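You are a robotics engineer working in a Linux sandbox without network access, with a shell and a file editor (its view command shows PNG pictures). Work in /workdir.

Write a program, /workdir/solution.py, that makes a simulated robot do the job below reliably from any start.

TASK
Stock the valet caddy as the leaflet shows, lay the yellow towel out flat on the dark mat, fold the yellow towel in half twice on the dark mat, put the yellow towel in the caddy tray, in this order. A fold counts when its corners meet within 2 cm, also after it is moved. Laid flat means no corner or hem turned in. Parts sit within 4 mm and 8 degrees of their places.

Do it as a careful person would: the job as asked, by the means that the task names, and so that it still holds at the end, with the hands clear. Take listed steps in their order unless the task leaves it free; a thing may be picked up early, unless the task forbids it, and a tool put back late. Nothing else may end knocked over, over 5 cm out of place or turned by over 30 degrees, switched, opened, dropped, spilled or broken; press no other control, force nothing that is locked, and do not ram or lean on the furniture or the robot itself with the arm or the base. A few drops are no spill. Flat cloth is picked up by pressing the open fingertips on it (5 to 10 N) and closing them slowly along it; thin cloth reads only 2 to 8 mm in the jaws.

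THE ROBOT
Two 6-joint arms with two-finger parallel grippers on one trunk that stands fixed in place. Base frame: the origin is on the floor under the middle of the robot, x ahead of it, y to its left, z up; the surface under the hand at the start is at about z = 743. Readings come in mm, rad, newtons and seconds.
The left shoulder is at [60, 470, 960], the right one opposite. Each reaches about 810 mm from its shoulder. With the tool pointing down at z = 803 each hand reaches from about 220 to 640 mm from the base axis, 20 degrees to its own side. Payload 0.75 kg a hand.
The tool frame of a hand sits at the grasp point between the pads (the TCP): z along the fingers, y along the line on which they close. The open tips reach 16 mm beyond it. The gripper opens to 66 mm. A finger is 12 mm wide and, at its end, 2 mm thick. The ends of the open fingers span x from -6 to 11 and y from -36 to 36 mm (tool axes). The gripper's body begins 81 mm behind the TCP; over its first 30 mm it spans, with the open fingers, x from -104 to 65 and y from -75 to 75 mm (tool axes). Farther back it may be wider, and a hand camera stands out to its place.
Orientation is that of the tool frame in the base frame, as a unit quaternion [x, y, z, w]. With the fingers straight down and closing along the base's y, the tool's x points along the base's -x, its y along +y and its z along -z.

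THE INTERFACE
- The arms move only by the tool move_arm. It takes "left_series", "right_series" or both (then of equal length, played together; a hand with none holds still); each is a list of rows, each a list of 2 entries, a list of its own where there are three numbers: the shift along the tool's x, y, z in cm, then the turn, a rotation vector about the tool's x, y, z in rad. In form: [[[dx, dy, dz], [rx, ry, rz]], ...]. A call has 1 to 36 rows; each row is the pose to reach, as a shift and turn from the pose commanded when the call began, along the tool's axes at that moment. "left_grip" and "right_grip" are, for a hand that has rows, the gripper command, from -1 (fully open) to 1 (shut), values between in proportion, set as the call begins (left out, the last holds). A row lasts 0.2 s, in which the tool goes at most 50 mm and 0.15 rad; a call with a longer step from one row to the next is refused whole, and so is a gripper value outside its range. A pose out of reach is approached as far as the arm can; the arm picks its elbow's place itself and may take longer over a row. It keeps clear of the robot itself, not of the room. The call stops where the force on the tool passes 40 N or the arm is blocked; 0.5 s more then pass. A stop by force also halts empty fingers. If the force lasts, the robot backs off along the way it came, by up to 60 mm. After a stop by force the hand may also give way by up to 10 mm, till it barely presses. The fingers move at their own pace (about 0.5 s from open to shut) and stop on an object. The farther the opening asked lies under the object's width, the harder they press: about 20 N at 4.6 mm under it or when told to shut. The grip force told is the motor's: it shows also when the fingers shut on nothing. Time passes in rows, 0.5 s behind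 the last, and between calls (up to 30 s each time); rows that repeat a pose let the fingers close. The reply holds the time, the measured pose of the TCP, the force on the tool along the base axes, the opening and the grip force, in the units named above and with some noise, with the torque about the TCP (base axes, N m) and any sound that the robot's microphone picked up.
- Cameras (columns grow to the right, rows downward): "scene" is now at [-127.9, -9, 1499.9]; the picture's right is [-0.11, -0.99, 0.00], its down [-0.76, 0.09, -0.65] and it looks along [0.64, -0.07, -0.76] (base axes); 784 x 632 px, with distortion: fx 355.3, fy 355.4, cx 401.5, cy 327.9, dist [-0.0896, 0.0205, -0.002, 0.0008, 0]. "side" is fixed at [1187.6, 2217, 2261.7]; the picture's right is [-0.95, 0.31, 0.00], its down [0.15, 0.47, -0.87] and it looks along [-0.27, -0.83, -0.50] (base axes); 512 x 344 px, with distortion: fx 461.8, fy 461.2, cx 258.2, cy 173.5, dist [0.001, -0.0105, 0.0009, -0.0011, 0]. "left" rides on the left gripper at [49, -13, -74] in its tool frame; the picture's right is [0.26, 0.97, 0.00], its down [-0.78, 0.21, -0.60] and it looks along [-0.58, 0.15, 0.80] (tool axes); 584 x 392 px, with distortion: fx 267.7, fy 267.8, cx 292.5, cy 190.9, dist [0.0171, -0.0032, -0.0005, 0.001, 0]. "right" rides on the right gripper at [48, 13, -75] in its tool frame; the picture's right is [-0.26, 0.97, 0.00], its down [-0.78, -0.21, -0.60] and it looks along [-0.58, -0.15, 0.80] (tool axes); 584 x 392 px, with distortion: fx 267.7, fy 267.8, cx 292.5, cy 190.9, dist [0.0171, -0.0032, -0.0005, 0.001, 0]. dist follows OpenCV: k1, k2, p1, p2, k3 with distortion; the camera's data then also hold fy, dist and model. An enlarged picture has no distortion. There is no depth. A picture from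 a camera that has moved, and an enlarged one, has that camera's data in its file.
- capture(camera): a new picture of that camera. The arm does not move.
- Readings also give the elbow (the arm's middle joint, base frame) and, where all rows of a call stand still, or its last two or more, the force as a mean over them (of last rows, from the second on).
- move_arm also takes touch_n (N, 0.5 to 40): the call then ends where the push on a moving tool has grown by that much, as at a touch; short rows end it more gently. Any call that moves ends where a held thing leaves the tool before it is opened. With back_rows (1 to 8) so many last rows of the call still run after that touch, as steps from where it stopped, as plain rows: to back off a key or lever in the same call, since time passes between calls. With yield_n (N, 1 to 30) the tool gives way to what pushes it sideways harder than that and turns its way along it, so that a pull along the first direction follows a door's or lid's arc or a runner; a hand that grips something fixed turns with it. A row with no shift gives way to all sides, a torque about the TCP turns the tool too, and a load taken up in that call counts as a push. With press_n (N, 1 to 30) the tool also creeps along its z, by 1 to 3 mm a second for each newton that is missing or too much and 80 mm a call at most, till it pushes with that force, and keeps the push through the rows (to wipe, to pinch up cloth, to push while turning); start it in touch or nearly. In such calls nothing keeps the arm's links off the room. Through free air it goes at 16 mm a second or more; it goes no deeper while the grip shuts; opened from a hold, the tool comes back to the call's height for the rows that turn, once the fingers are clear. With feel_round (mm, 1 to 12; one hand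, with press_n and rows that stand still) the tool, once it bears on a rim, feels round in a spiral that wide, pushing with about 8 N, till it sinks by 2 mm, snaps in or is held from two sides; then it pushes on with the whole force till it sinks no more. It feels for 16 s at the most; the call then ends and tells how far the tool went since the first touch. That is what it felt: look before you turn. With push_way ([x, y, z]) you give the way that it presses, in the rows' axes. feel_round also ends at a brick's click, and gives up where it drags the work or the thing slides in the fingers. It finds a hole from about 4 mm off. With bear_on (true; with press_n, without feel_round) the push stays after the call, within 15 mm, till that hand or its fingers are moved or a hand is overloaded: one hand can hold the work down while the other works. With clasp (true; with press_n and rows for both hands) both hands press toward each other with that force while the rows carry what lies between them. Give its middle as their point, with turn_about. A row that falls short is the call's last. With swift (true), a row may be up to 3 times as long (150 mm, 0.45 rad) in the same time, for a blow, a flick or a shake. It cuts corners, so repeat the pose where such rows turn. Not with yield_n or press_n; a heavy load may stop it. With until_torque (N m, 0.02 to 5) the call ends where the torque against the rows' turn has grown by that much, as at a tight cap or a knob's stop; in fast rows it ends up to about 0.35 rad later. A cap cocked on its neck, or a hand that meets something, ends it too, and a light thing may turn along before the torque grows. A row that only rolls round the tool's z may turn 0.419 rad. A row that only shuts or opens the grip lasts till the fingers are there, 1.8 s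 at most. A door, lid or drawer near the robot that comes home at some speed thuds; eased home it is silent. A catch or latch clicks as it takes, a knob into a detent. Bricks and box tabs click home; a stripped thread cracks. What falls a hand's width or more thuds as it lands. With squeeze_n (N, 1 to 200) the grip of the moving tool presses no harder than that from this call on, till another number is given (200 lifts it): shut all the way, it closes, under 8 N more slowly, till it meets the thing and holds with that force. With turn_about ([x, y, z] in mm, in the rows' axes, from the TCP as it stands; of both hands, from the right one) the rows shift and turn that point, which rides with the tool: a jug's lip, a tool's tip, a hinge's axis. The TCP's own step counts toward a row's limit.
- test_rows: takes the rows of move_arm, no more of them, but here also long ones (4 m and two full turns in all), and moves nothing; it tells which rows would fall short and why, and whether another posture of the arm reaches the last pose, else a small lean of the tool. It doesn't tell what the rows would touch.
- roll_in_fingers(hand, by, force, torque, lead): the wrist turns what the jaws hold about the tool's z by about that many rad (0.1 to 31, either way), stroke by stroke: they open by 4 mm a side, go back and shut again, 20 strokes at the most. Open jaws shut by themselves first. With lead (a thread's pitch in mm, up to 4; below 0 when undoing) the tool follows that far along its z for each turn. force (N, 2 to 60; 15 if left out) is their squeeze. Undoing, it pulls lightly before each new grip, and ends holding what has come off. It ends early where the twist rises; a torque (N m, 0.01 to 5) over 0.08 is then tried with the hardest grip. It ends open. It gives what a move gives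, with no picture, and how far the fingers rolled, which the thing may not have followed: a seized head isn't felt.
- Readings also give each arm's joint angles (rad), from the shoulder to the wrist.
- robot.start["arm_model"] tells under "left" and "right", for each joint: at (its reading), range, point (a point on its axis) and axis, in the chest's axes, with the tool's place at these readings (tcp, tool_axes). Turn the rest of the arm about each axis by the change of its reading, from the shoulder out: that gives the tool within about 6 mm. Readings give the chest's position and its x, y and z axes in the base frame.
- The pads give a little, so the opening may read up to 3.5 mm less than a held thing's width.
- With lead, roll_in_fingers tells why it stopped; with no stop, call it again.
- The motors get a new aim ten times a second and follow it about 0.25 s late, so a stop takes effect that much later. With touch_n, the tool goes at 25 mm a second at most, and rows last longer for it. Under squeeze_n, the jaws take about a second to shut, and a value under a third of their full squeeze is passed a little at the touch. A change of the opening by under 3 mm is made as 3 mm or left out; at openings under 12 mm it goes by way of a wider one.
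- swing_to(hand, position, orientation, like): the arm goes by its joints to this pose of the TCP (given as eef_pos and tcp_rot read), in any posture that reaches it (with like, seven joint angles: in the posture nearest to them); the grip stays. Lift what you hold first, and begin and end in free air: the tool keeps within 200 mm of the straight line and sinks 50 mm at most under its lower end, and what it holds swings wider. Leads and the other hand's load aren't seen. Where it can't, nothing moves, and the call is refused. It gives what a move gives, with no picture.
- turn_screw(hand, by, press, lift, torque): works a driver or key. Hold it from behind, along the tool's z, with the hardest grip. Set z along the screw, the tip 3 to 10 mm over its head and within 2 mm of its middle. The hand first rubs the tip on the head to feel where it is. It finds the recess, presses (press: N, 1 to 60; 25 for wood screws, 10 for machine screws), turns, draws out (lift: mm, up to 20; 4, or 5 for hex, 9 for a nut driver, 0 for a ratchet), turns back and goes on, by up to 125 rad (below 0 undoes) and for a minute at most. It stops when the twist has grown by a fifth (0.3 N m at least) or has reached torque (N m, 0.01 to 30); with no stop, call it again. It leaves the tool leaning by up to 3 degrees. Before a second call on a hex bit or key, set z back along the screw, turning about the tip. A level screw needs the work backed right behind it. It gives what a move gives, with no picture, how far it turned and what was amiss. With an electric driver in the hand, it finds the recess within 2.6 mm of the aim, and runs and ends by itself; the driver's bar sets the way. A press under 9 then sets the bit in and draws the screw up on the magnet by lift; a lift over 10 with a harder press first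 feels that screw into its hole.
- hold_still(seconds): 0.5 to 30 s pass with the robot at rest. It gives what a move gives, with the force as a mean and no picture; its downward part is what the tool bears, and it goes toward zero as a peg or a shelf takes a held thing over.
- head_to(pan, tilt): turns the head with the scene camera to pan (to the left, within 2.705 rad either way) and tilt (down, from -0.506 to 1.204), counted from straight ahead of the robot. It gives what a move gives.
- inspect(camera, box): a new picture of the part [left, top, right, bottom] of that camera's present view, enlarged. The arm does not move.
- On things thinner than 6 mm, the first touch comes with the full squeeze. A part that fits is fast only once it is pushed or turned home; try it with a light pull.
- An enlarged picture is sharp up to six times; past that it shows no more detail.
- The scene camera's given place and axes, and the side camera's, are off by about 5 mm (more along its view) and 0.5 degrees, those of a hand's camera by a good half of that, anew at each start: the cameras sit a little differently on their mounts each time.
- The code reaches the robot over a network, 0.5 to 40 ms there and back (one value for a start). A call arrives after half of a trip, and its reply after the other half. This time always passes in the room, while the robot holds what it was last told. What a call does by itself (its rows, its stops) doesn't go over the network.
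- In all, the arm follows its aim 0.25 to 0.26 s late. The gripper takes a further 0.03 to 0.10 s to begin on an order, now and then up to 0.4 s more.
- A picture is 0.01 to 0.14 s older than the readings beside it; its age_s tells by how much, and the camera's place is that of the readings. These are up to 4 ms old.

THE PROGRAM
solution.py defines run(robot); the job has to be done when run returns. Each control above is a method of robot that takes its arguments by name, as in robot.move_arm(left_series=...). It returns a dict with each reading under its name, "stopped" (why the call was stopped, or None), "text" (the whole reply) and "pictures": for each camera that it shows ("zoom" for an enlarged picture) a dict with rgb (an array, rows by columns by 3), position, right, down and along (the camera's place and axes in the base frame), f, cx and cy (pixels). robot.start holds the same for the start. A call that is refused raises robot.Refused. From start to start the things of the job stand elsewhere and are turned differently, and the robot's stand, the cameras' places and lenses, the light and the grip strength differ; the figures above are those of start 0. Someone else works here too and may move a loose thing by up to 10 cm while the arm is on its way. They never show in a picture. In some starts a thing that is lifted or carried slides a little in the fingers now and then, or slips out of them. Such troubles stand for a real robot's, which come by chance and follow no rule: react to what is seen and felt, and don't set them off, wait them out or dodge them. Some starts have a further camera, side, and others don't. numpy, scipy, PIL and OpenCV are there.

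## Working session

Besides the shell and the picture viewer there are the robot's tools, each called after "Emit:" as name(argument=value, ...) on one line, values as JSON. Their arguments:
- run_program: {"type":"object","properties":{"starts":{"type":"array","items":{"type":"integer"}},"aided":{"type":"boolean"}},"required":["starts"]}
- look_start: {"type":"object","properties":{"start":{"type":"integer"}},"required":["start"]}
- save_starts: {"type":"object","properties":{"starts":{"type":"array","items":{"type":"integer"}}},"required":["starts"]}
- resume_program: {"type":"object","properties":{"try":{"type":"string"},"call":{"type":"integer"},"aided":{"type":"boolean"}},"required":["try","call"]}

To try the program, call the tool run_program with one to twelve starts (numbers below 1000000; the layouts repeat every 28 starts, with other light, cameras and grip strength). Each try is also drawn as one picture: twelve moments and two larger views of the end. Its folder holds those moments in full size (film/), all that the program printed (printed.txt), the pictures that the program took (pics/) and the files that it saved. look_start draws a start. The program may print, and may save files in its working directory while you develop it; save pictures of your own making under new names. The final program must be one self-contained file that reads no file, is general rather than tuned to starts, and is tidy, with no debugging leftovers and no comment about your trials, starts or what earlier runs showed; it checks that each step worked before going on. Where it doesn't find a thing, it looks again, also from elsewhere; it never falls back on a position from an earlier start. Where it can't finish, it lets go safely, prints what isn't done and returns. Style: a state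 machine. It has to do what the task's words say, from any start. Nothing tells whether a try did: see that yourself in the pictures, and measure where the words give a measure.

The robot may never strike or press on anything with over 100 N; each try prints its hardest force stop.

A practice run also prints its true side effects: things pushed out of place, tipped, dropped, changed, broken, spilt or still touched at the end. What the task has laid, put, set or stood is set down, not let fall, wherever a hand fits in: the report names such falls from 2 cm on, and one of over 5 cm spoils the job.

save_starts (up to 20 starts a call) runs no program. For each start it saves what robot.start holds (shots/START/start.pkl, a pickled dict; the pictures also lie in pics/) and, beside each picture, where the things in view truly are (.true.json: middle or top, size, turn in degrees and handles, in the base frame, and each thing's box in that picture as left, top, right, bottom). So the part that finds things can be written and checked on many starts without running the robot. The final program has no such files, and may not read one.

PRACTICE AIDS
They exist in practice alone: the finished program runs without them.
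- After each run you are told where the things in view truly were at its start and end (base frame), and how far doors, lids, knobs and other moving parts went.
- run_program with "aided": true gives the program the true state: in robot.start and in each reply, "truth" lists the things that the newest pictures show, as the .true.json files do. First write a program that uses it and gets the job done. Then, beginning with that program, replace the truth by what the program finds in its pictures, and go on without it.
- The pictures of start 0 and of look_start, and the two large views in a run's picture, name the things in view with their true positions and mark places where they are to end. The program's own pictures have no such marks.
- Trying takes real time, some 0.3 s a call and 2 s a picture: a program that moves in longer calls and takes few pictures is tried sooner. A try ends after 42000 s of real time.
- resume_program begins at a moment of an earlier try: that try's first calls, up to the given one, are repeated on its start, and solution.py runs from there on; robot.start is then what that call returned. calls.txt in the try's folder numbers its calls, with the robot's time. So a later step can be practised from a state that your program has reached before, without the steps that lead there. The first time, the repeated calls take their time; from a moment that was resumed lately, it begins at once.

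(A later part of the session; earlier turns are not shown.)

```bash
cd /workdir && cat src/90_towel_job*
```

```text
FOLD_INSET = 22.0                           # of the pinches that lift the towel by a fold
EASY_REACH = np.array([400.0, 0.0])         # both hands reach all of a towel that lies here


class Job(Stocking):
    """The further states, which spread, fold and stow the towel."""

    def __init__(self, robot):
        super().__init__(robot)
        self.towel = None       # its outline as last seen
        self.left_at = None     # where it was last put down
        self.scoops = {}        # for each hand, the place and way in which to take a hem
        self.turns = {}         # for each hand that holds a hem, the yaw at which to lay it
        self.inward = AHEAD     # the way in which the towel is to lie from the held hem
        self.looped = False  # dev

    @property
    def towel_spot(self):
        """The middle of the towel as it is to lie: on the mat and as much in reach as may be."""
        play = MAT_HALF - SIDE / 2 - 20
        return np.clip(EASY_REACH, self.mat.origin - play, self.mat.origin + play)

    def on_mat(self, outline):
        return bool(np.all(np.abs(self.mat.local(outline.border)) < MAT_HALF))

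    def seek_towel(self):
        spots = [self.left_at] * (self.left_at is not None) + list(self.mat.world([[100, 370], [0, 0], [0, -400]]))
        for spot in spots:
            self.towel = scan(self.rig, self.rig.arms, spot, 430 if self.towel else 330)
            if len(self.towel.border):
                self.left_at = self.towel.middle
                return self.towel
        raise Trouble("the towel is not to be seen")

    def find_towel(self):
        """Looks at the towel and decides what it needs next."""
        outline = self.seek_towel()
        towel('scan')  # dev
        flat = outline.measures(SIDE + 2 * FRINGE, 12, 12, 11)
        if self.visits[State.SPREAD] >= 3 and outline.measures(SIDE + 2 * FRINGE, 25, 25, 25): flat = True  # dev
        if flat and self.on_mat(outline) and abs(outline.box()[0].yaw) < 0.35:
            return State.FOLD_ONCE
        for self.inward in (-self.inward, self.inward):
            if self.plan_scoops():
                return State.TAKE_CORNERS
        return State.DRAW_OUT

    def hem_scoop(self, arm, corner, inward, along, turn, laid_yaw):
        """The place at which to take a hem near a corner, so that the hand has about the laid
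        yaw once it has made a turn."""
        middle = beside_corner(corner, inward, along) if self.looped else beside_hem(corner, inward, along)
        return pinch_place(arm, middle, inward, self.level_at(middle) + 1.5, laid_yaw - turn)

    def take(self, arm, place, inward):  # dev
        pinch(self.rig, arm, place) if self.looped else scoop(self.rig, arm, place, inward)  # dev

    def plan_scoops(self):
        """Looks for two neighbouring corners from which the towel lies about inward."""
        self.looped = False  # dev
        corners = [corner for corner in self.towel.corners() if corner.flaw < 2.5]
        for pair in itertools.permutations(corners, 2):
            hem = pair[0].point - pair[1].point
            if not (SIDE - 40 < length(hem) < SIDE + 20 and unit(hem)[1] > 0.7):
                continue
            self.scoops = {}
            for arm, corner in zip(self.rig.arms, pair):
                along, inward = sorted(corner.ways, key=lambda way: arm.side * way @ hem)
                turn = wrap(bearing(self.inward) - bearing(inward))
                place = self.hem_scoop(arm, corner.point, inward, along, turn, -arm.side * math.pi / 2)
                if place and abs(turn) < 1.0:
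                    self.scoops[arm], self.turns[arm] = (place, inward), place.yaw + turn
            if len(self.scoops) == 2:
                return True
        return False

    def take_corners(self):
        for arm in self.rig.arms:
            scoop(self.rig, arm, *self.scoops[arm])
        return State.SPREAD

    def draw_out(self):
        """Hangs the towel from its best corner and draws it out along the bench."""
        rig, (left, right) = self.rig, self.rig.arms
        self.looped = VARIANT(self) % 2 == 0  # dev
        trace('VARIANT', VARIANT(self) % 4)  # dev
        for corner in self.towel.corners():
            along, inward = sorted(corner.ways, key=lambda way: way @ across(corner.inward))
            turn = wrap(-math.pi / 4 - bearing(inward))
            place = self.hem_scoop(left, corner.point, inward, along, turn, -0.7 * math.pi)
            if place:
                break
        else:
            return self.fetch()
        trace('corner', corner.point, corner.flaw, corner.parts, corner.runs, place.yaw, turn)  # dev
        rig.rest(right)
        self.take(left, place, inward)
        drop = math.sqrt(2) * SIDE - 40
        start = np.array([max(self.mat.origin[0] - 120, 325), max(self.mat.origin[1] - 170, -160)])
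        yaw = min(place.yaw + turn + 2 * math.pi * np.arange(-1, 2), key=lambda yaw: abs(yaw + 0.7))
        lead(rig, {left: [at(place.tip[:2] + 50 * corner.inward, MAT_Z + drop + 25)]}, speed=160)
        lead(rig, {left: [at(start, MAT_Z + drop + 25)]}, {left: yaw}, pause=4)
        lead(rig, {left: [[start[0], y, MAT_Z + z] for y, z in ((start[1] + 100, drop - 40), (290, 50), (350, 25))]})
        towel('kite')  # dev
        return State.DOUBLE

    def fetch(self):
        """Brings a towel that the left hand does not reach to the middle."""
        arm, middle = self.rig.right, self.towel.middle
        self.rig.rest(self.rig.left)
        way = across(heading(arm.azimuth(middle)))
        pinch(self.rig, arm, pinch_place(arm, middle, way, CLOTH_Z + 15, arm.azimuth(middle)))
        self.lay_down()
        return State.FIND_TOWEL

    def double(self):
        """Takes the towel's trailing corner with the other hand and lays the towel down
        doubled, so that a corner next to the first one stands out on top."""
        rig, (left, right) = self.rig, self.rig.arms
        held = left.place.tip[:2]
        outline = glance(rig, right, held - 1.15 * SIDE * LEFTWARD)
        tip = outline.border[length(outline.border - held).argmax()]
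        near = outline.border[length(outline.border - tip) < 80]
        inward = unit(unit(near - tip).sum(0))
        middle = tip + 56 * inward - 13 * across(inward) if self.looped else tip + 16 * inward
        trace('tip', tip, length(tip - held), inward, [(c.point, c.flaw, c.runs) for c in outline.corners()[:1]])  # dev
        self.take(right, pinch_place(right, middle, inward, self.level_at(middle) + 1.5, 0.0), inward)
        drop, width = 0.72 * SIDE, span(rig) - 2
        track = laying(np.array([DECK_X + drop + 125, self.towel_spot[1] + 30]), AHEAD, drop, 70.0, 24.0)
        lifted = at(between_hands(rig) - 50 * LEFTWARD, track[0, 2])
        lead(rig, abreast(rig, [lifted, track[0] + [45, 10, 0]], width), {right: 0.0})
        width = stretch(rig, 355.0 if self.looped else 380.0)
        lead(rig, abreast(rig, track[:1], width), pause=3)
        towel('hang1')  # dev
        lead(rig, abreast(rig, track[1:], width), speed=110)
        (unpinch if self.looped else brush_off)(rig, {right: -LEFTWARD})
        towel('triangle')  # dev
        return State.TAKE_SECOND

    def take_second(self):
        """Takes the corner next to the one that the left hand holds."""
        rig, (left, right) = self.rig, self.rig.arms
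        held = left.place.tip[:2]
        outline = glance(rig, right, held - [0.65 * SIDE, 0.65 * SIDE])
        corners = [corner for corner in outline.corners() if 0.72 < length(corner.point - held) / SIDE < 1.06]
        trace('second', [(c.point, c.flaw, c.runs, length(c.point - held)) for c in corners[:2]])  # dev
        if not corners:
            raise Trouble("no second corner of the towel stands out")
        corner = corners[0]
        along, inward = sorted(corner.ways, key=lambda way: -way @ (held - corner.point))
        turn = -bearing(inward)
        place = self.hem_scoop(right, corner.point, inward, along, turn, math.pi / 2)
        self.take(right, place, inward)
        self.turns = {left: left.place.yaw + math.pi / 4, right: place.yaw + turn}
        self.inward = AHEAD
        return State.SPREAD

    def spread(self):
        """Lifts the towel by a hem and lays it out flat."""
        rig, middle, drop = self.rig, self.towel_spot, SIDE - HEM_GRASP
        track = laying(middle - (SIDE / 2 - HEM_GRASP) * self.inward, -self.inward, drop, 55.0, 10.0)
        if self.looped:  # dev
            if middle[0] > 440: middle = EASY_REACH  # dev
            track = laying(middle - (SIDE / 2 - 54) * self.inward, -self.inward, SIDE - 60, 60.0, 22.0)  # dev
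        track[:, 0] = track[:, 0].clip(DECK_X + 30, self.mat.origin[0] + MAT_HALF[0] + 5)
        top, width = track[0, 2], min(span(rig), SIDE - 2 * HEM_INSET - 20)
        way = unit((rig.left.place.tip - rig.right.place.tip)[:2])
        lead(rig, abreast(rig, [at(between_hands(rig) + 60 * self.inward, top)], width, way))
        lead(rig, abreast(rig, [at(middle, top)], width), self.turns)
        width = stretch(rig, SIDE - HEM_INSET)
        lead(rig, abreast(rig, track[:1], width), pause=4)
        towel('hang2')  # dev
        lead(rig, abreast(rig, track[1:], width), speed=110)
        towel('laid2'); trace('span', span(rig), width)  # dev
        if self.looped:  # dev
            unpinch(rig, {arm: -self.inward + 0.33 * arm.side * LEFTWARD for arm in rig.arms})  # dev
        else:  # dev
            brush_off(rig, {arm: -self.inward + 0.8 * arm.side * LEFTWARD for arm in rig.arms})
        self.left_at = middle
        return State.FIND_TOWEL

    def fold_once(self):
        """Lifts the towel by the middles of its side hems, so that it hangs doubled, turns it a
        quarter and lays it down with the fold to the right."""
        rig, (left, right) = self.rig, self.rig.arms
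        corners = self.towel.quad()
        trace('quad', corners)  # dev
        for arm, (far, near) in ((left, corners[[0, 1]]), (right, corners[[3, 2]])):
            hem = unit(far - near)
            middle = (far + near) / 2 + FOLD_BIAS * hem - arm.side * FOLD_INSET * across(hem)
            pinch(rig, arm, pinch_place(arm, middle, hem, CLOTH_Z, -math.pi / 2))
        self.left_at = spot = np.array([self.towel_spot[0], max(self.mat.origin[1] - 110, -100)])
        track = laying(spot - 65 * LEFTWARD, -LEFTWARD, SIDE / 2 - PINCH_OPENING / 2 + 5, 70.0, 7.0)
        lead(rig, abreast(rig, [at(between_hands(rig), track[0, 2])], span(rig) - 2), speed=100)
        width = stretch(rig, SIDE - FOLD_INSET)
        middles = np.linspace(at(between_hands(rig), track[0, 2]), track[0], 7)[1:]
        ways = heading(np.linspace(math.pi / 2, math.pi, 7)[1:])
        yaws = {arm: arm.place.yaw + math.pi / 2 for arm in rig.arms}
        lead(rig, abreast(rig, middles, width, ways), yaws, {left: 0.35 * AHEAD}, pause=4)
        towel('hangf1'); trace(span(rig), width)  # dev
        lead(rig, abreast(rig, track[1:], width, -AHEAD), leans={arm: 0.45 * LEFTWARD for arm in rig.arms}, speed=90)
        trace(span(rig), width)  # dev
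        let_lie(rig, {arm: -LEFTWARD for arm in rig.arms})
        strip = self.seek_towel()
        trace('FOLD1', fold_dist(towel('fold1')))  # dev
        if not strip.measures(np.tile([SIDE, SIDE / 2], 2) + 2 * FRINGE, 25, 25, 25):
            raise Trouble("the first fold is not even")
        return State.FOLD_AGAIN

    def fold_again(self):
        """Lifts the doubled towel by the middles of its long edges and lays it down again."""
        rig, (left, right) = self.rig, self.rig.arms
        corners = self.towel.quad()
        way = unit(corners[0] - corners[1] + corners[3] - corners[2])
        hems, fold, outward = corners[:2].mean(0), corners[2:].mean(0), across(way)
        rig.rest(right)  # dev
        closeup(rig, left, at(hems, CLOTH_Z), -1.57, [0, -0.25], 150, 45, 'edge')  # dev
        press_down(rig, right, pinch_place(right, fold + 16 * outward, way, CLOTH_Z + 2, math.pi / 2, 0.7), PINCH_OPENING)
        place = pinch_place(left, hems - 12 * outward, outward, CLOTH_Z, 0.0)  # dev
        if VARIANT(self) // 2 % 2 and place:  # dev
            scoop(rig, left, place, -outward)  # dev
        else:  # dev
            press_down(rig, left, pinch_place(left, hems - 26 * outward, way, CLOTH_Z + 2, -math.pi / 2, 0.3), PINCH_OPENING)  # dev
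            rig.press({left: -12 * outward}, PRESS, rows=6); jaws(rig, left)  # dev
            rig.go({left: left.place.shifted(14 * UP)}, speed=50)  # dev
            place = pinch_place(left, hems - 10 * outward, way, CLOTH_Z, -math.pi / 2, 0.3)  # dev
            for h in (12, 3): rig.move({left: left.place.with_tip(place.tip + h * UP)}, speed=40, pause=2)  # dev
            land(rig, left); jaws(rig, left); towel('peeled'); close_on(rig, left)  # dev
        close_on(rig, right)
        leans = {arm: arm.place.lean for arm in rig.arms}
        self.left_at = spot = np.array([max(self.mat.origin[0] - 80, 400), between_hands(rig)[1]])
        track = laying(spot + 65 * AHEAD, AHEAD, SIDE / 2 - PINCH_OPENING / 2 + 5, 70.0, 9.0)
        width = span(rig)
        lead(rig, abreast(rig, [at(between_hands(rig), track[0, 2]), track[0]], width), leans=leans, speed=90, pause=3)
        towel('hangf2'); scene(self.mat, 'p_hangf2', 830., (200, 200, 100))  # dev
        lead(rig, abreast(rig, track[1:], width), leans={arm: lean - 0.3 * AHEAD for arm, lean in leans.items()}, speed=80)
        let_lie(rig, {arm: unit(AHEAD + arm.side * LEFTWARD) for arm in rig.arms})
        packet = self.seek_towel()
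        trace('FOLD2', fold_dist(towel('fold2')))  # dev
        rig.rest(right); closeup(rig, left, at(self.towel.quad()[1], CLOTH_Z), -0.8, [0, 0], 150, 45, 'stack')  # dev
        if not packet.measures(SIDE / 2 + 2 * FRINGE, 35, 35, 35):
            raise Trouble("the second fold is not even")
        return State.STOW

    def stow(self):
        """Takes the folded towel by its fold and draws it over the tray's wall into the tray."""
        rig, arm = self.rig, self.rig.right
        rig.rest(rig.left)
        self.locate_caddy()
        corners = self.towel.quad()
        inward = unit(corners[1] - corners[0] + corners[2] - corners[3])
        place = pinch_place(arm, corners[[0, 3]].mean(0) + 14 * inward, inward, CLOTH_Z + 3, math.pi / 2)
        if place is None:
            raise Trouble("the folded towel is out of reach")
        options = []
        for sign in (1, -1):
            way = sign * heading(self.caddy.yaw)
            end = self.caddy.world(TRAY_MIDDLE) + 50 * way
            for laps in (-1, 0, 1):
                yaw = place.yaw + wrap(bearing(-way) - bearing(inward)) + 2 * math.pi * laps
                last = Place(at(end, TRAY_Z + 30), yaw)
                if arm.reaches(last) and clearance(last, 30.0, self.standing()) > 0:
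                    options.append((abs(yaw - arm.azimuth(end)), yaw, way, end))
        if not options:
            raise Trouble("the tray is out of reach")
        _, yaw, way, end = min(options, key=lambda option: option[0])
        scoop(rig, arm, place, inward)
        drop = SIDE / 2 - 30
        track = laying(end, way, drop, 60.0, 14.0)
        track[:3, 2] += [30, 32, 20]
        lead(rig, {arm: [at(place.tip[:2] + 60 * inward, track[0, 2])]}, speed=90)
        towel('hang3'); scene(self.mat, 'p_hang3', 830., (150, 200, 100))  # dev
        lead(rig, {arm: [at(arm.place.tip, TRAVEL_Z + 20), at(track[0], TRAVEL_Z + 20)]}, {arm: yaw})
        lead(rig, {arm: track[:1]}, pause=3)
        lead(rig, {arm: track[1:]}, speed=70)
        let_lie(rig, {arm: 0.3 * way})
        self.left_at = self.caddy.world(TRAY_MIDDLE)
        self.towel = scan(rig, [arm], self.left_at, 330)
        c = towel('tray'); trace('TRAY', self.caddy.local(c) - TRAY_MIDDLE, fold_dist(c)); self.towel.measures(SIDE / 2 + 2 * FRINGE, 35, 35, 35)  # dev
        rig.rest(arm)
        return State.DONE

    def lay_down(self):
        """Puts down the towel, however it hangs from the hands, where both reach it."""
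        rig = self.rig
        holders = [arm for arm in rig.arms if 0.5 < arm.width < 12 and not arm.load]
        if not holders:
            return
        for arm in rig.arms:
            if arm not in holders:
                rig.rest(arm)
        width = min(span(rig), SIDE - 2 * HEM_INSET) * (len(holders) - 1)
        track = np.array([at(EASY_REACH + [100, 0], TRAVEL_Z + 60), at(EASY_REACH - [90, 0], MAT_Z + 15)])
        self.left_at = EASY_REACH
        lead(rig, {arm: [at(arm.place.tip, track[0, 2]), *abreast(rig, track, width)[arm]] for arm in holders})
        let_lie(rig, {arm: -AHEAD for arm in holders})


FOLD_BIAS = 0.0
def VARIANT(job): return int(abs(job.caddy.origin[0]) / 7)  # dev


def run_job(job, state):
    job.visits = visits = Counter()
    while state is not State.DONE:
        try:
            trace('==', state.name)  # dev
            if job.caddy: save_job(job)  # dev
            visits[state] += 1  # dev
            if visits[State.FIND_TOWEL] > 5 or visits[State.FOLD_ONCE] > 1: return  # dev
            state = getattr(job, state.name.lower())()
        except Trouble as trouble:
            trace('TROUBLE', trouble)  # dev
            print(state.name, str(trouble)[:60])
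            job.failures[state] += 1
            if sum(job.failures.values()) > 5 or state.value >= State.FOLD_ONCE.value:
                return
            if state.value >= State.FIND_TOWEL.value:
                job.lay_down()
                state = State.FIND_TOWEL
                continue
            job.let_go()
            if state in (State.HAND_OVER, State.SEAT_PART, State.CHECK_STOCK):
                state = State.FIND_CADDY
```

```bash
cd /workdir && cat src/80_stock* src/50_handling*
```

```text
# ---------------------------------------------------------------- the job

class State(Enum):
    CALIBRATE = auto()
    READ_LEAFLET = auto()
    FIND_CADDY = auto()
    FIND_PARTS = auto()
    NEXT_PART = auto()
    HAND_OVER = auto()
    SEAT_PART = auto()
    CHECK_STOCK = auto()
    FIND_TOWEL = auto()
    DRAW_OUT = auto()
    DOUBLE = auto()
    TAKE_SECOND = auto()
    TAKE_CORNERS = auto()
    SPREAD = auto()
    FOLD_ONCE = auto()
    FOLD_AGAIN = auto()
    STOW = auto()
    DONE = auto()


class Stocking:
    """The states that find the bench's things and stock the caddy."""

    def __init__(self, robot):
        self.rig = Rig(robot)
        self.first_views = [View(picture) for name, picture in robot.start["pictures"].items() if name != "side"]
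        self.failures = Counter()
        self.mat = self.caddy = self.layout = self.part = None
        self.feet = {}          # where the parts stand that are not yet in the caddy
        self.seated = []

    def standing(self, but=None):
        loose = [(part.shape, foot) for part, foot in self.feet.items() if part is not but]
        return loose + [(part.shape, self.seat_of(part)) for part in self.seated]

    def seat_of(self, part):
        return at(self.caddy.world(self.layout[part]), HOLE_Z)

    def level_at(self, xy):
        return MAT_Z if np.all(np.abs(self.mat.local(xy)) < MAT_HALF) else BENCH_Z

    def looks(self, arm, targets, distance, turn=0):
        """Views down on some points; each further turn takes them from another side."""
        views = []
        for target in targets:
            places = arm.viewpoints(target, distance, HOVER_Z + 40)
            if places:
                self.rig.travel(arm, places[turn % len(places)], height=HOVER_Z + 40,
                                opening=FULL_OPENING, pause=2)
                views.append(self.rig.look(arm))
        return views

    def calibrate(self):
        rig, turn = self.rig, self.failures[State.CALIBRATE]
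        mat = self.mat or rough_mat(self.first_views)
        middle = mat.origin if mat else rig.left.shoulder[:2] * [1, 0] + [400.0, 0.0]
        for arm in rig.arms:
            rig.rest(arm)
        shots = [shot for arm in rig.arms for shot in survey(rig, arm, middle, 1 - 0.06 * turn)]
        self.mat = rough_mat([view for _, view in shots])
        if self.mat is None:
            raise Trouble("the mat is not to be seen")
        self.mat, misfit = calibrate(rig, self.mat, shots)
        trace('cal', self.mat.origin, self.mat.yaw * 1000, misfit)  # dev
        keep('cal', dict(mat=self.mat, L=(rig.left.offsets, rig.left.mount), R=(rig.right.offsets, rig.right.mount)))  # dev
        if misfit > 0.6:
            raise Trouble("the pictures of the mat do not agree")
        for arm in rig.arms:
            balance_white(arm, self.mat, [view for own, view in shots if own is arm])
        return State.READ_LEAFLET

    def read_leaflet(self):
        rig, arm, turn = self.rig, self.rig.right, self.failures[State.READ_LEAFLET]
        for sideways in (-200, -80, -320, 40, 160):
            target = at(self.mat.world([MAT_HALF[0] + 90, sideways - 30 * turn]), 850.0 - 20 * turn)
            place = arm.aimed(target, 400, 0.0, np.array([0.7 - 0.1 * turn, 0.0]))
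            if not arm.reaches(place):
                continue
            rig.go({arm: place}, opening=FULL_OPENING, pause=2)
            view = rig.look(arm)
            keep('leaf', view)  # dev
            for corners in caddy_drawings(view)[:3]:
                close = rig.enlarge(arm, view, view.origin + 400 * view.sight(corners) @ view.axes.T, 8)
                keep('leafz', close)  # dev
                for outline in caddy_drawings(close)[:2]:
                    self.layout = read_drawing(close, outline)
                    if self.layout:
                        trace('leaflet', sideways, [self.layout[part][0] for part in PARTS])  # dev
                        return State.FIND_CADDY
        raise Trouble("the leaflet could not be read")

    def refined_caddy(self, view, caddy):
        for part in self.seated:
            view = without(view, part.shape, at(caddy.world(self.layout[part]), HOLE_Z))
        return measure_caddy(view, caddy, [self.layout[part] for part in self.seated])

    def locate_caddy(self, turn=0):
        arm, views = self.rig.right, []
        around = self.caddy.origin if self.caddy else self.mat.world([0.0, -2 * MAT_HALF[1]])
        for shift in ([0, 0], [0, -150], [120, 0], [-100, 0], [0, 150]):
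            views += self.looks(arm, [at(around + shift, BLOCK_Z)], 420, turn)
            caddy, sure = find_caddy(views, around - 250, around + 250)
            trace('caddy', sure, caddy and caddy.origin)  # dev
            if sure > 0.45:
                for view in self.looks(arm, [at(caddy.world(BLOCK.mean(0)), BLOCK_Z)], 330, turn):
                    views.append(view)
                    caddy = find_caddy([view], caddy.origin - 30, caddy.origin + 30)[0] or caddy
                    caddy = self.refined_caddy(view, caddy)
                    if caddy:
                        self.caddy = caddy
                        return view
        raise Trouble("the caddy is not to be seen")

    def find_caddy(self):
        self.locate_caddy(self.failures[State.FIND_CADDY])
        self.rig.rest(self.rig.right)
        return State.FIND_PARTS

    def find_parts(self):
        rig, turn = self.rig, sum(self.failures.values())
        wanted = [part for part in PARTS if part not in self.seated]
        low, high = self.mat.origin + WORK_AREA
        views = []
        for arm, rows, least in ((rig.left, (480, 330), 0.45), (rig.left, (180, 40), 0.4),
                                 (rig.right, (-100, -350), 0.3)):
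            rig.rest(rig.other(arm))
            spots = [[-130, rows[1]], [-130, rows[0]], [20, rows[0]], [20, rows[1]]]
            views += self.looks(arm, at(self.mat.world(spots), 800.0), 360, turn)
            found = find_parts(views, wanted, low, high)
            keep('items', views)  # dev
            trace('parts', *[(part.colour, xy, sure) for part, (xy, sure) in found.items()])  # dev
            self.feet = {part: at(xy, self.level_at(xy)) for part, (xy, sure) in found.items() if sure > least}
            if len(self.feet) == len(wanted) and (turn == 0 or arm is rig.right):
                return State.NEXT_PART
        raise Trouble("not all parts are to be seen")

    def next_part(self):
        if not self.feet:
            return State.CHECK_STOCK
        middle = self.handover_spot()
        self.part = min(self.feet, key=lambda part: (part.shape is STICK, length(self.feet[part] - middle)))
        near = length(self.feet[self.part][:2] - self.rig.right.shoulder[:2]) < 570
        return State.SEAT_PART if near else State.HAND_OVER

    def handover_spot(self, part=None):
        """A free spot on the mat, as near to both shoulders as may be."""
        spots = self.mat.world(plan_grid(30 - MAT_HALF, MAT_HALF - 29, 10.0).reshape(-1, 2))
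        cost = np.max([length(spots - arm.shoulder[:2]) for arm in self.rig.arms], 0)
        cost += 2 * np.maximum(DECK_X + 110 - spots[:, 0], 0)
        for _, foot in self.standing(but=part) if part else []:
            cost += 3 * np.maximum(90 - length(spots - foot[:2]), 0)
        return at(spots[cost.argmin()], MAT_Z)

    def hand_over(self):
        rig, part = self.rig, self.part
        standing = self.standing(but=part)
        rig.rest(rig.right)
        pick_up(rig, rig.left, part, self.feet[part], grips(part), standing)
        self.feet[part] = set_down(rig, rig.left, self.handover_spot(part), standing)
        return State.SEAT_PART

    def seat_part(self):
        rig, arm, part = self.rig, self.rig.right, self.part
        rig.rest(rig.left)
        standing = self.standing(but=part)
        load = best_grip(rig, arm, grips(part), self.seat_of(part), standing)[0]
        pick_up(rig, arm, part, self.feet[part], [load], standing)
        yaw = best_grip(rig, arm, [arm.load], self.seat_of(part), standing)[1].yaw
        peek = 7 * heading(yaw)     # so that the hole shows beside the held part
        carry(rig, arm, at(self.seat_of(part)[:2] + peek, BLOCK_Z + 30), yaw, standing)
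        for attempt in range(3):
            view = check_load(rig, arm, play=3.0 if attempt else 1.2)
            view = without(view, part.shape, arm.place.world(arm.load.foot))
            caddy = self.refined_caddy(view, self.caddy)
            if caddy is None:
                raise Trouble("the caddy is not where it was")
            trace('  caddy moved', caddy.origin - self.caddy.origin, (caddy.yaw - self.caddy.yaw) * 1000)  # dev
            self.caddy = caddy
            nudge = 1.5 * (attempt > 0) * heading(2.4 * (attempt + 2 * self.failures[State.SEAT_PART]))
            if sink_into(rig, arm, self.seat_of(part)[:2] + nudge, yaw):
                release(rig, arm)
                report(part)  # dev
                del self.feet[part]
                self.seated.append(part)
                return State.NEXT_PART if self.in_its_hole(rig.look(arm), part) else State.CHECK_STOCK
            rig.go({arm: [arm.load.place(at(self.seat_of(part)[:2] + shift, BLOCK_Z + 25), yaw)
                          for shift in (0.0, peek)]}, speed=50, pause=2)
        raise Trouble(f"the {part.name} does not go into its hole")

    def in_its_hole(self, view, part):
        seat = self.seat_of(part)
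        sure = find_parts([view], [part], seat[:2] - 6, seat[:2] + 6, HOLE_Z)[part][1]
        trace('  seated', part.colour, sure)  # dev
        return sure > 0.35

    def check_stock(self):
        """Looks at the caddy, and again from other sides at each part that does not show in its hole."""
        arm = self.rig.right
        view = self.locate_caddy(self.failures[State.CHECK_STOCK])
        keep('stock', view, caddy=self.caddy)  # dev
        missing = []
        for part in self.seated:
            top = self.seat_of(part) + part.shape.height * UP
            closer = (other for turn in range(4) for other in self.looks(arm, [top], 240, turn))
            if not any(self.in_its_hole(seen, part) for seen in itertools.chain([view], closer)):
                missing.append(part)
        self.rig.rest(arm)
        self.seated = [part for part in self.seated if part not in missing]
        if missing:
            raise Trouble(f"the {missing[0].name} does not stand in its hole")
        return State.FIND_TOWEL if len(self.seated) == len(PARTS) else State.FIND_PARTS

    def let_go(self):
        """Stands a held part on the mat and raises both hands."""
        for arm in self.rig.arms:
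            arm.load = arm.load and felt_load(arm)
            if arm.load:
                self.feet[self.part] = set_down(self.rig, arm, self.handover_spot(self.part),
                                                self.standing(but=self.part))


# ---------------------------------------------------------------- handling the parts

HOVER_Z = 905.0     # the open fingers clear the bottles


def hand_points(opening):
    """Points on the fingers, the camera and the gripper's body, in the tool's axes."""
    points = []
    for (z0, xs0, ys0), (z1, xs1, ys1) in zip(FINGER_SECTIONS, FINGER_SECTIONS[1:]):
        for share in np.linspace(0, 1, 5):
            xs, ys = (np.add(a, share * np.subtract(b, a)) for a, b in ((xs0, xs1), (ys0, ys1)))
            points += [[x, side * (opening / 2 + y), z0 + share * (z1 - z0)] for side in (1, -1)
                       for x in np.linspace(*xs, 3) for y in np.linspace(*ys, 3)]
    points += [[x, y, -62] for x in (35, 55, 75) for y in (-35, 0, 35)]
    points += [[x, y, -81] for x in np.linspace(-104, 65, 9) for y in np.linspace(-75, 75, 7)]
    return np.array(points)


def clearance(place, opening, standing):
    """How far the hand at a place stays from the robot's deck and the standing parts."""
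    points = place.world(hand_points(opening))
    gaps = [np.maximum(points[:, 0] - DECK_X, points[:, 2] - DECK_Z) - 10]
    for shape, foot in standing:
        apart, above = length(points[:, :2] - foot[:2]), points[:, 2] - foot[2]
        gaps += [np.maximum(apart - shape.radius, above - shape.height + shape.cap),
                 np.maximum(apart - shape.top_radius, above - shape.height)]
    return np.min(gaps)


@dataclass
class Load:
    """How an upright part sits in the fingers: its foot in the tool's axes, and how far the
    tool leans along its heading."""
    part: Part
    foot: np.ndarray
    pitch: float

    @classmethod
    def planned(cls, part, pitch):
        return cls(part, part.shape.grip * np.array([math.sin(pitch), 0.0, math.cos(pitch)]), pitch)

    @property
    def shape(self):
        return self.part.shape

    @property
    def axis(self):
        return -np.array([math.sin(self.pitch), 0.0, math.cos(self.pitch)])

    @property
    def opening(self):
        return 2 * self.shape.radius + 11

    def place(self, foot, yaw):
        """The tool's place with the part upright on this foot."""
        place = Place(np.zeros(3), yaw, self.pitch * heading(yaw))
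        return place.shifted(foot - place.world(self.foot))


def ranked_grips(arm, loads, foot, standing):
    """Pairs of load and tool place for a part standing on this foot, the best first."""
    found = []
    for load, roll in itertools.product(loads, np.arange(-2.6, 2.61, 0.13)):
        place = load.place(foot, arm.azimuth(foot) + roll)
        gap = clearance(place, load.opening, standing)
        found.append((min(gap, 8) + 0.3 * min(gap, 25) - 20 * abs(load.pitch) - 0.7 * abs(roll), load, place))
    spare = at(10 * heading(arm.azimuth(foot)), 50.0)
    for _, load, place in sorted(found, key=lambda entry: -entry[0]):
        if arm.reaches(place, place.shifted(spare)):
            yield load, place


def best_grip(rig, arm, loads, foot, standing):
    for load, place in itertools.islice(ranked_grips(arm, loads, foot, standing), 60):
        if foot[0] > DECK_X + 90 or rig.allows(arm, place.shifted([-4.0, 0.0, 0.0])):
            trace('  grip gap', clearance(place, load.opening, standing), 'pitch', load.pitch, 'roll', place.yaw - arm.azimuth(foot))  # dev
            return load, place
    raise Trouble(f"the {arm.name} hand does not reach {np.round(foot)}")


def grips(part):
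    return [Load.planned(part, pitch) for pitch in (0.0, 0.12, -0.12, 0.25, -0.25, 0.4, -0.4)]


def measure_held(view, tool, load, play):
    """The load as the hand's picture shows it, however far it has slid along its axis and
    within some play across it; None if the part's edges do not show."""
    def changed(values, slide):
        foot = load.foot - (slide + values[3]) * load.axis + [values[0], values[2], 0.0]
        return replace(load, foot=foot, pitch=load.pitch + (values[0] - values[1]) / load.shape.height)

    def edges(moved):
        return part_edges(load.shape, tool.world(moved.foot), tool.axes @ moved.axis, view.origin)

    spans = [play, 2.5, play / 3, 3.5]
    fits = [(*fit_edges(view, lambda values: edges(changed(values, slide)), spans, load.part.colour), slide)
            for slide in (0, 6, -6, 12, 18, 24, 30)]
    values, contrast, slide = max(fits, key=lambda fit: fit[1] * (1 - 0.005 * abs(fit[2])))
    trace('  held', values, slide, contrast)  # dev
    return replace(changed(values, slide), pitch=load.pitch) if contrast > 0.2 else None


def felt_load(arm):
    """The load as the fingers' opening tells it: as it was, slid down to its cap, or gone."""
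    load, shape = arm.load, arm.load.shape
    if abs(arm.width - 2 * shape.radius) < 7:
        return load
    if abs(arm.width - 2 * shape.top_radius) < 6:
        slide = max(shape.height - shape.cap + load.foot @ load.axis, 0.0)
        return replace(load, foot=load.foot - slide * load.axis)
    return None


def feel_load(arm):
    arm.load = felt_load(arm)
    if arm.load is None:
        raise Trouble("a part is not in the fingers")


def check_load(rig, arm, play=1.2):
    """Makes sure that the part is still in the fingers, and takes in how it sits there."""
    feel_load(arm)
    view = rig.look(arm)
    keep('held', view, tool=arm.place, load=(arm.load.foot, arm.load.pitch, arm.load.shape.height), part=arm.load.part.name)  # dev
    arm.load = measure_held(view, arm.place, arm.load, play) or arm.load
    return view


def pick_up(rig, arm, part, foot, loads, standing):
    """Takes an upright part, after a close look for it, and lifts it a little."""
    for _ in range(3):
        load, place = best_grip(rig, arm, loads, foot, standing)
        hover = arm.within_reach(place.at_height(HOVER_Z))
        rig.travel(arm, hover, height=HOVER_Z + 30, opening=load.opening, pause=2)
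        view = rig.look(arm)
        xy, sure = find_parts([view], [part], foot[:2] - 110, foot[:2] + 110)[part]
        keep('hover', view, part=part.name, foot=foot)  # dev
        seen = measure_standing(view, part, at(xy, foot[2])) if sure > 0.35 else None
        trace(part.colour, 'seen', sure, xy - foot[:2], None if seen is None else seen - foot)  # dev
        if seen is None:
            break
        moved, foot = length(seen - foot), seen
        if moved < 15:
            return grasp(rig, arm, load, foot, place.yaw)
    raise Trouble(f"the {part.name} is not where it was")


def grasp(rig, arm, load, foot, yaw):
    place = load.place(foot, yaw)
    above = place.at_height(foot[2] + load.shape.height + TIP + 10)
    rig.go({arm: above}, speed=80, pause=3)
    rig.settle(arm, above, within=2.0)
    if rig.move({arm: place}, touch_n=14, pause=2) and arm.place.point[2] > place.point[2] + 8:
        rig.go({arm: above}, speed=80)
        raise Trouble("the fingers met something on the way down")
    rig.settle(arm, place, within=2.0, tries=2)
    rig.stay([arm], 3, opening=0.0)
    up = UP @ arm.place.axes
    arm.load = Load(load.part, arm.place.local(foot) * [1, 0, 1], math.atan2(-up[0], -up[2]))
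    trace('  shut', arm.width, arm.place.local(foot), up * 1000)  # dev
    rig.move({arm: arm.load.place(foot + 25 * UP, yaw)}, speed=80, pause=1)
    check_load(rig, arm, play=4.0)


def carry(rig, arm, foot, yaw, standing, lowest=BENCH_Z + 25):
    """Brings the held part's foot to a point, as low as the standing parts allow."""
    load, here = arm.load, arm.place
    start = here.world(load.foot)
    shares = np.linspace(0, 1, 40)
    track = start + shares[:, None] * (foot - start)
    level = max(lowest, start[2], foot[2])
    for level in np.arange(level, BENCH_Z + 165, 15):
        places = [load.place(at(point, level), here.yaw + share * (yaw - here.yaw))
                  for point, share in zip(track, shares)]
        if (all(clearance(place, arm.width, standing) > 25 for place in places)
                and np.all(track[:, 0] > DECK_X + load.shape.radius + 20)
                and all(level > other[2] + shape.height + 22
                        or length(track[:, :2] - other[:2]).min() > shape.radius + load.shape.radius + 25
                        for shape, other in standing)):
            break
    path = [arm.within_reach(load.place(at(start, level), here.yaw)),
            arm.within_reach(load.place(at(foot, level), yaw)), load.place(foot, yaw)]
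    trace('  carry at', level)  # dev
    for goal, speed in zip(path, (100, 180, 80)):
        goal = goal.shifted(goal.axes @ (load.foot - arm.load.foot))
        if length(goal.point - arm.place.point) > 6:
            stopped = rig.move({arm: goal}, speed=speed, pause=2)
            feel_load(arm)
            if stopped:
                raise Trouble(f"a carry ended early: {stopped}")


def release(rig, arm):
    """Opens a little and draws the fingers straight up off the part."""
    load, arm.load = arm.load, None
    rig.stay([arm], 3, opening=load.opening - 2)
    here = arm.place
    rise = here.world(load.foot)[2] + load.shape.height + TIP + 15 - here.point[2]
    rig.go({arm: here.shifted(0.4 * rise * UP)}, speed=50)
    rig.go({arm: arm.within_reach(here.shifted(rise * UP))}, speed=100)
    rig.go({arm: arm.within_reach(here.at_height(HOVER_Z + 30))})


def set_down(rig, arm, spot, standing):
    """Stands the held part on a spot and lets go; returns its foot."""
    yaw = best_grip(rig, arm, [arm.load], spot, standing)[1].yaw
    carry(rig, arm, spot + 30 * UP, yaw, standing)
    check_load(rig, arm)
    rig.go({arm: arm.load.place(spot + 10 * UP, yaw)}, speed=50, pause=1)
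    for _ in range(3):
        rig.move({arm: arm.load.place(spot - 3 * UP, yaw)}, touch_n=12, pause=2)
        foot = arm.place.world(arm.load.foot)
        trace('  set', foot - spot, arm.force)  # dev
        if foot[2] < spot[2] + 3:
            break
    release(rig, arm)
    return at(foot, spot[2])


def sink_into(rig, arm, hole, yaw):
    """Lowers the held part into a hole; tells whether it went in and down to the bottom."""
    load, rim = arm.load, at(hole, BLOCK_Z)
    for height in (12, 6):
        rig.go({arm: load.place(rim + height * UP, yaw)}, speed=40, pause=3)
    rig.settle(arm, load.place(rim + 6 * UP, yaw), load.foot, within=0.8, tries=4)
    here = arm.place
    stopped = rig.move({arm: here.shifted(rim - 9 * UP - here.world(load.foot))}, touch_n=14, pause=2)
    trace('  enter', bool(stopped), arm.place.world(load.foot) - rim, arm.force)  # dev
    if arm.place.world(load.foot)[2] > BLOCK_Z - 4.5:
        return False
    for _ in range(3):
        stopped = rig.move({arm: load.place(at(hole, HOLE_Z), yaw)}, touch_n=14, pause=2)
        trace('  sink', bool(stopped), arm.place.world(load.foot) - rim, arm.force)  # dev
        if arm.place.world(load.foot)[2] < HOLE_Z + 6:
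            break
    return arm.place.world(load.foot)[2] < HOLE_Z + 14
```

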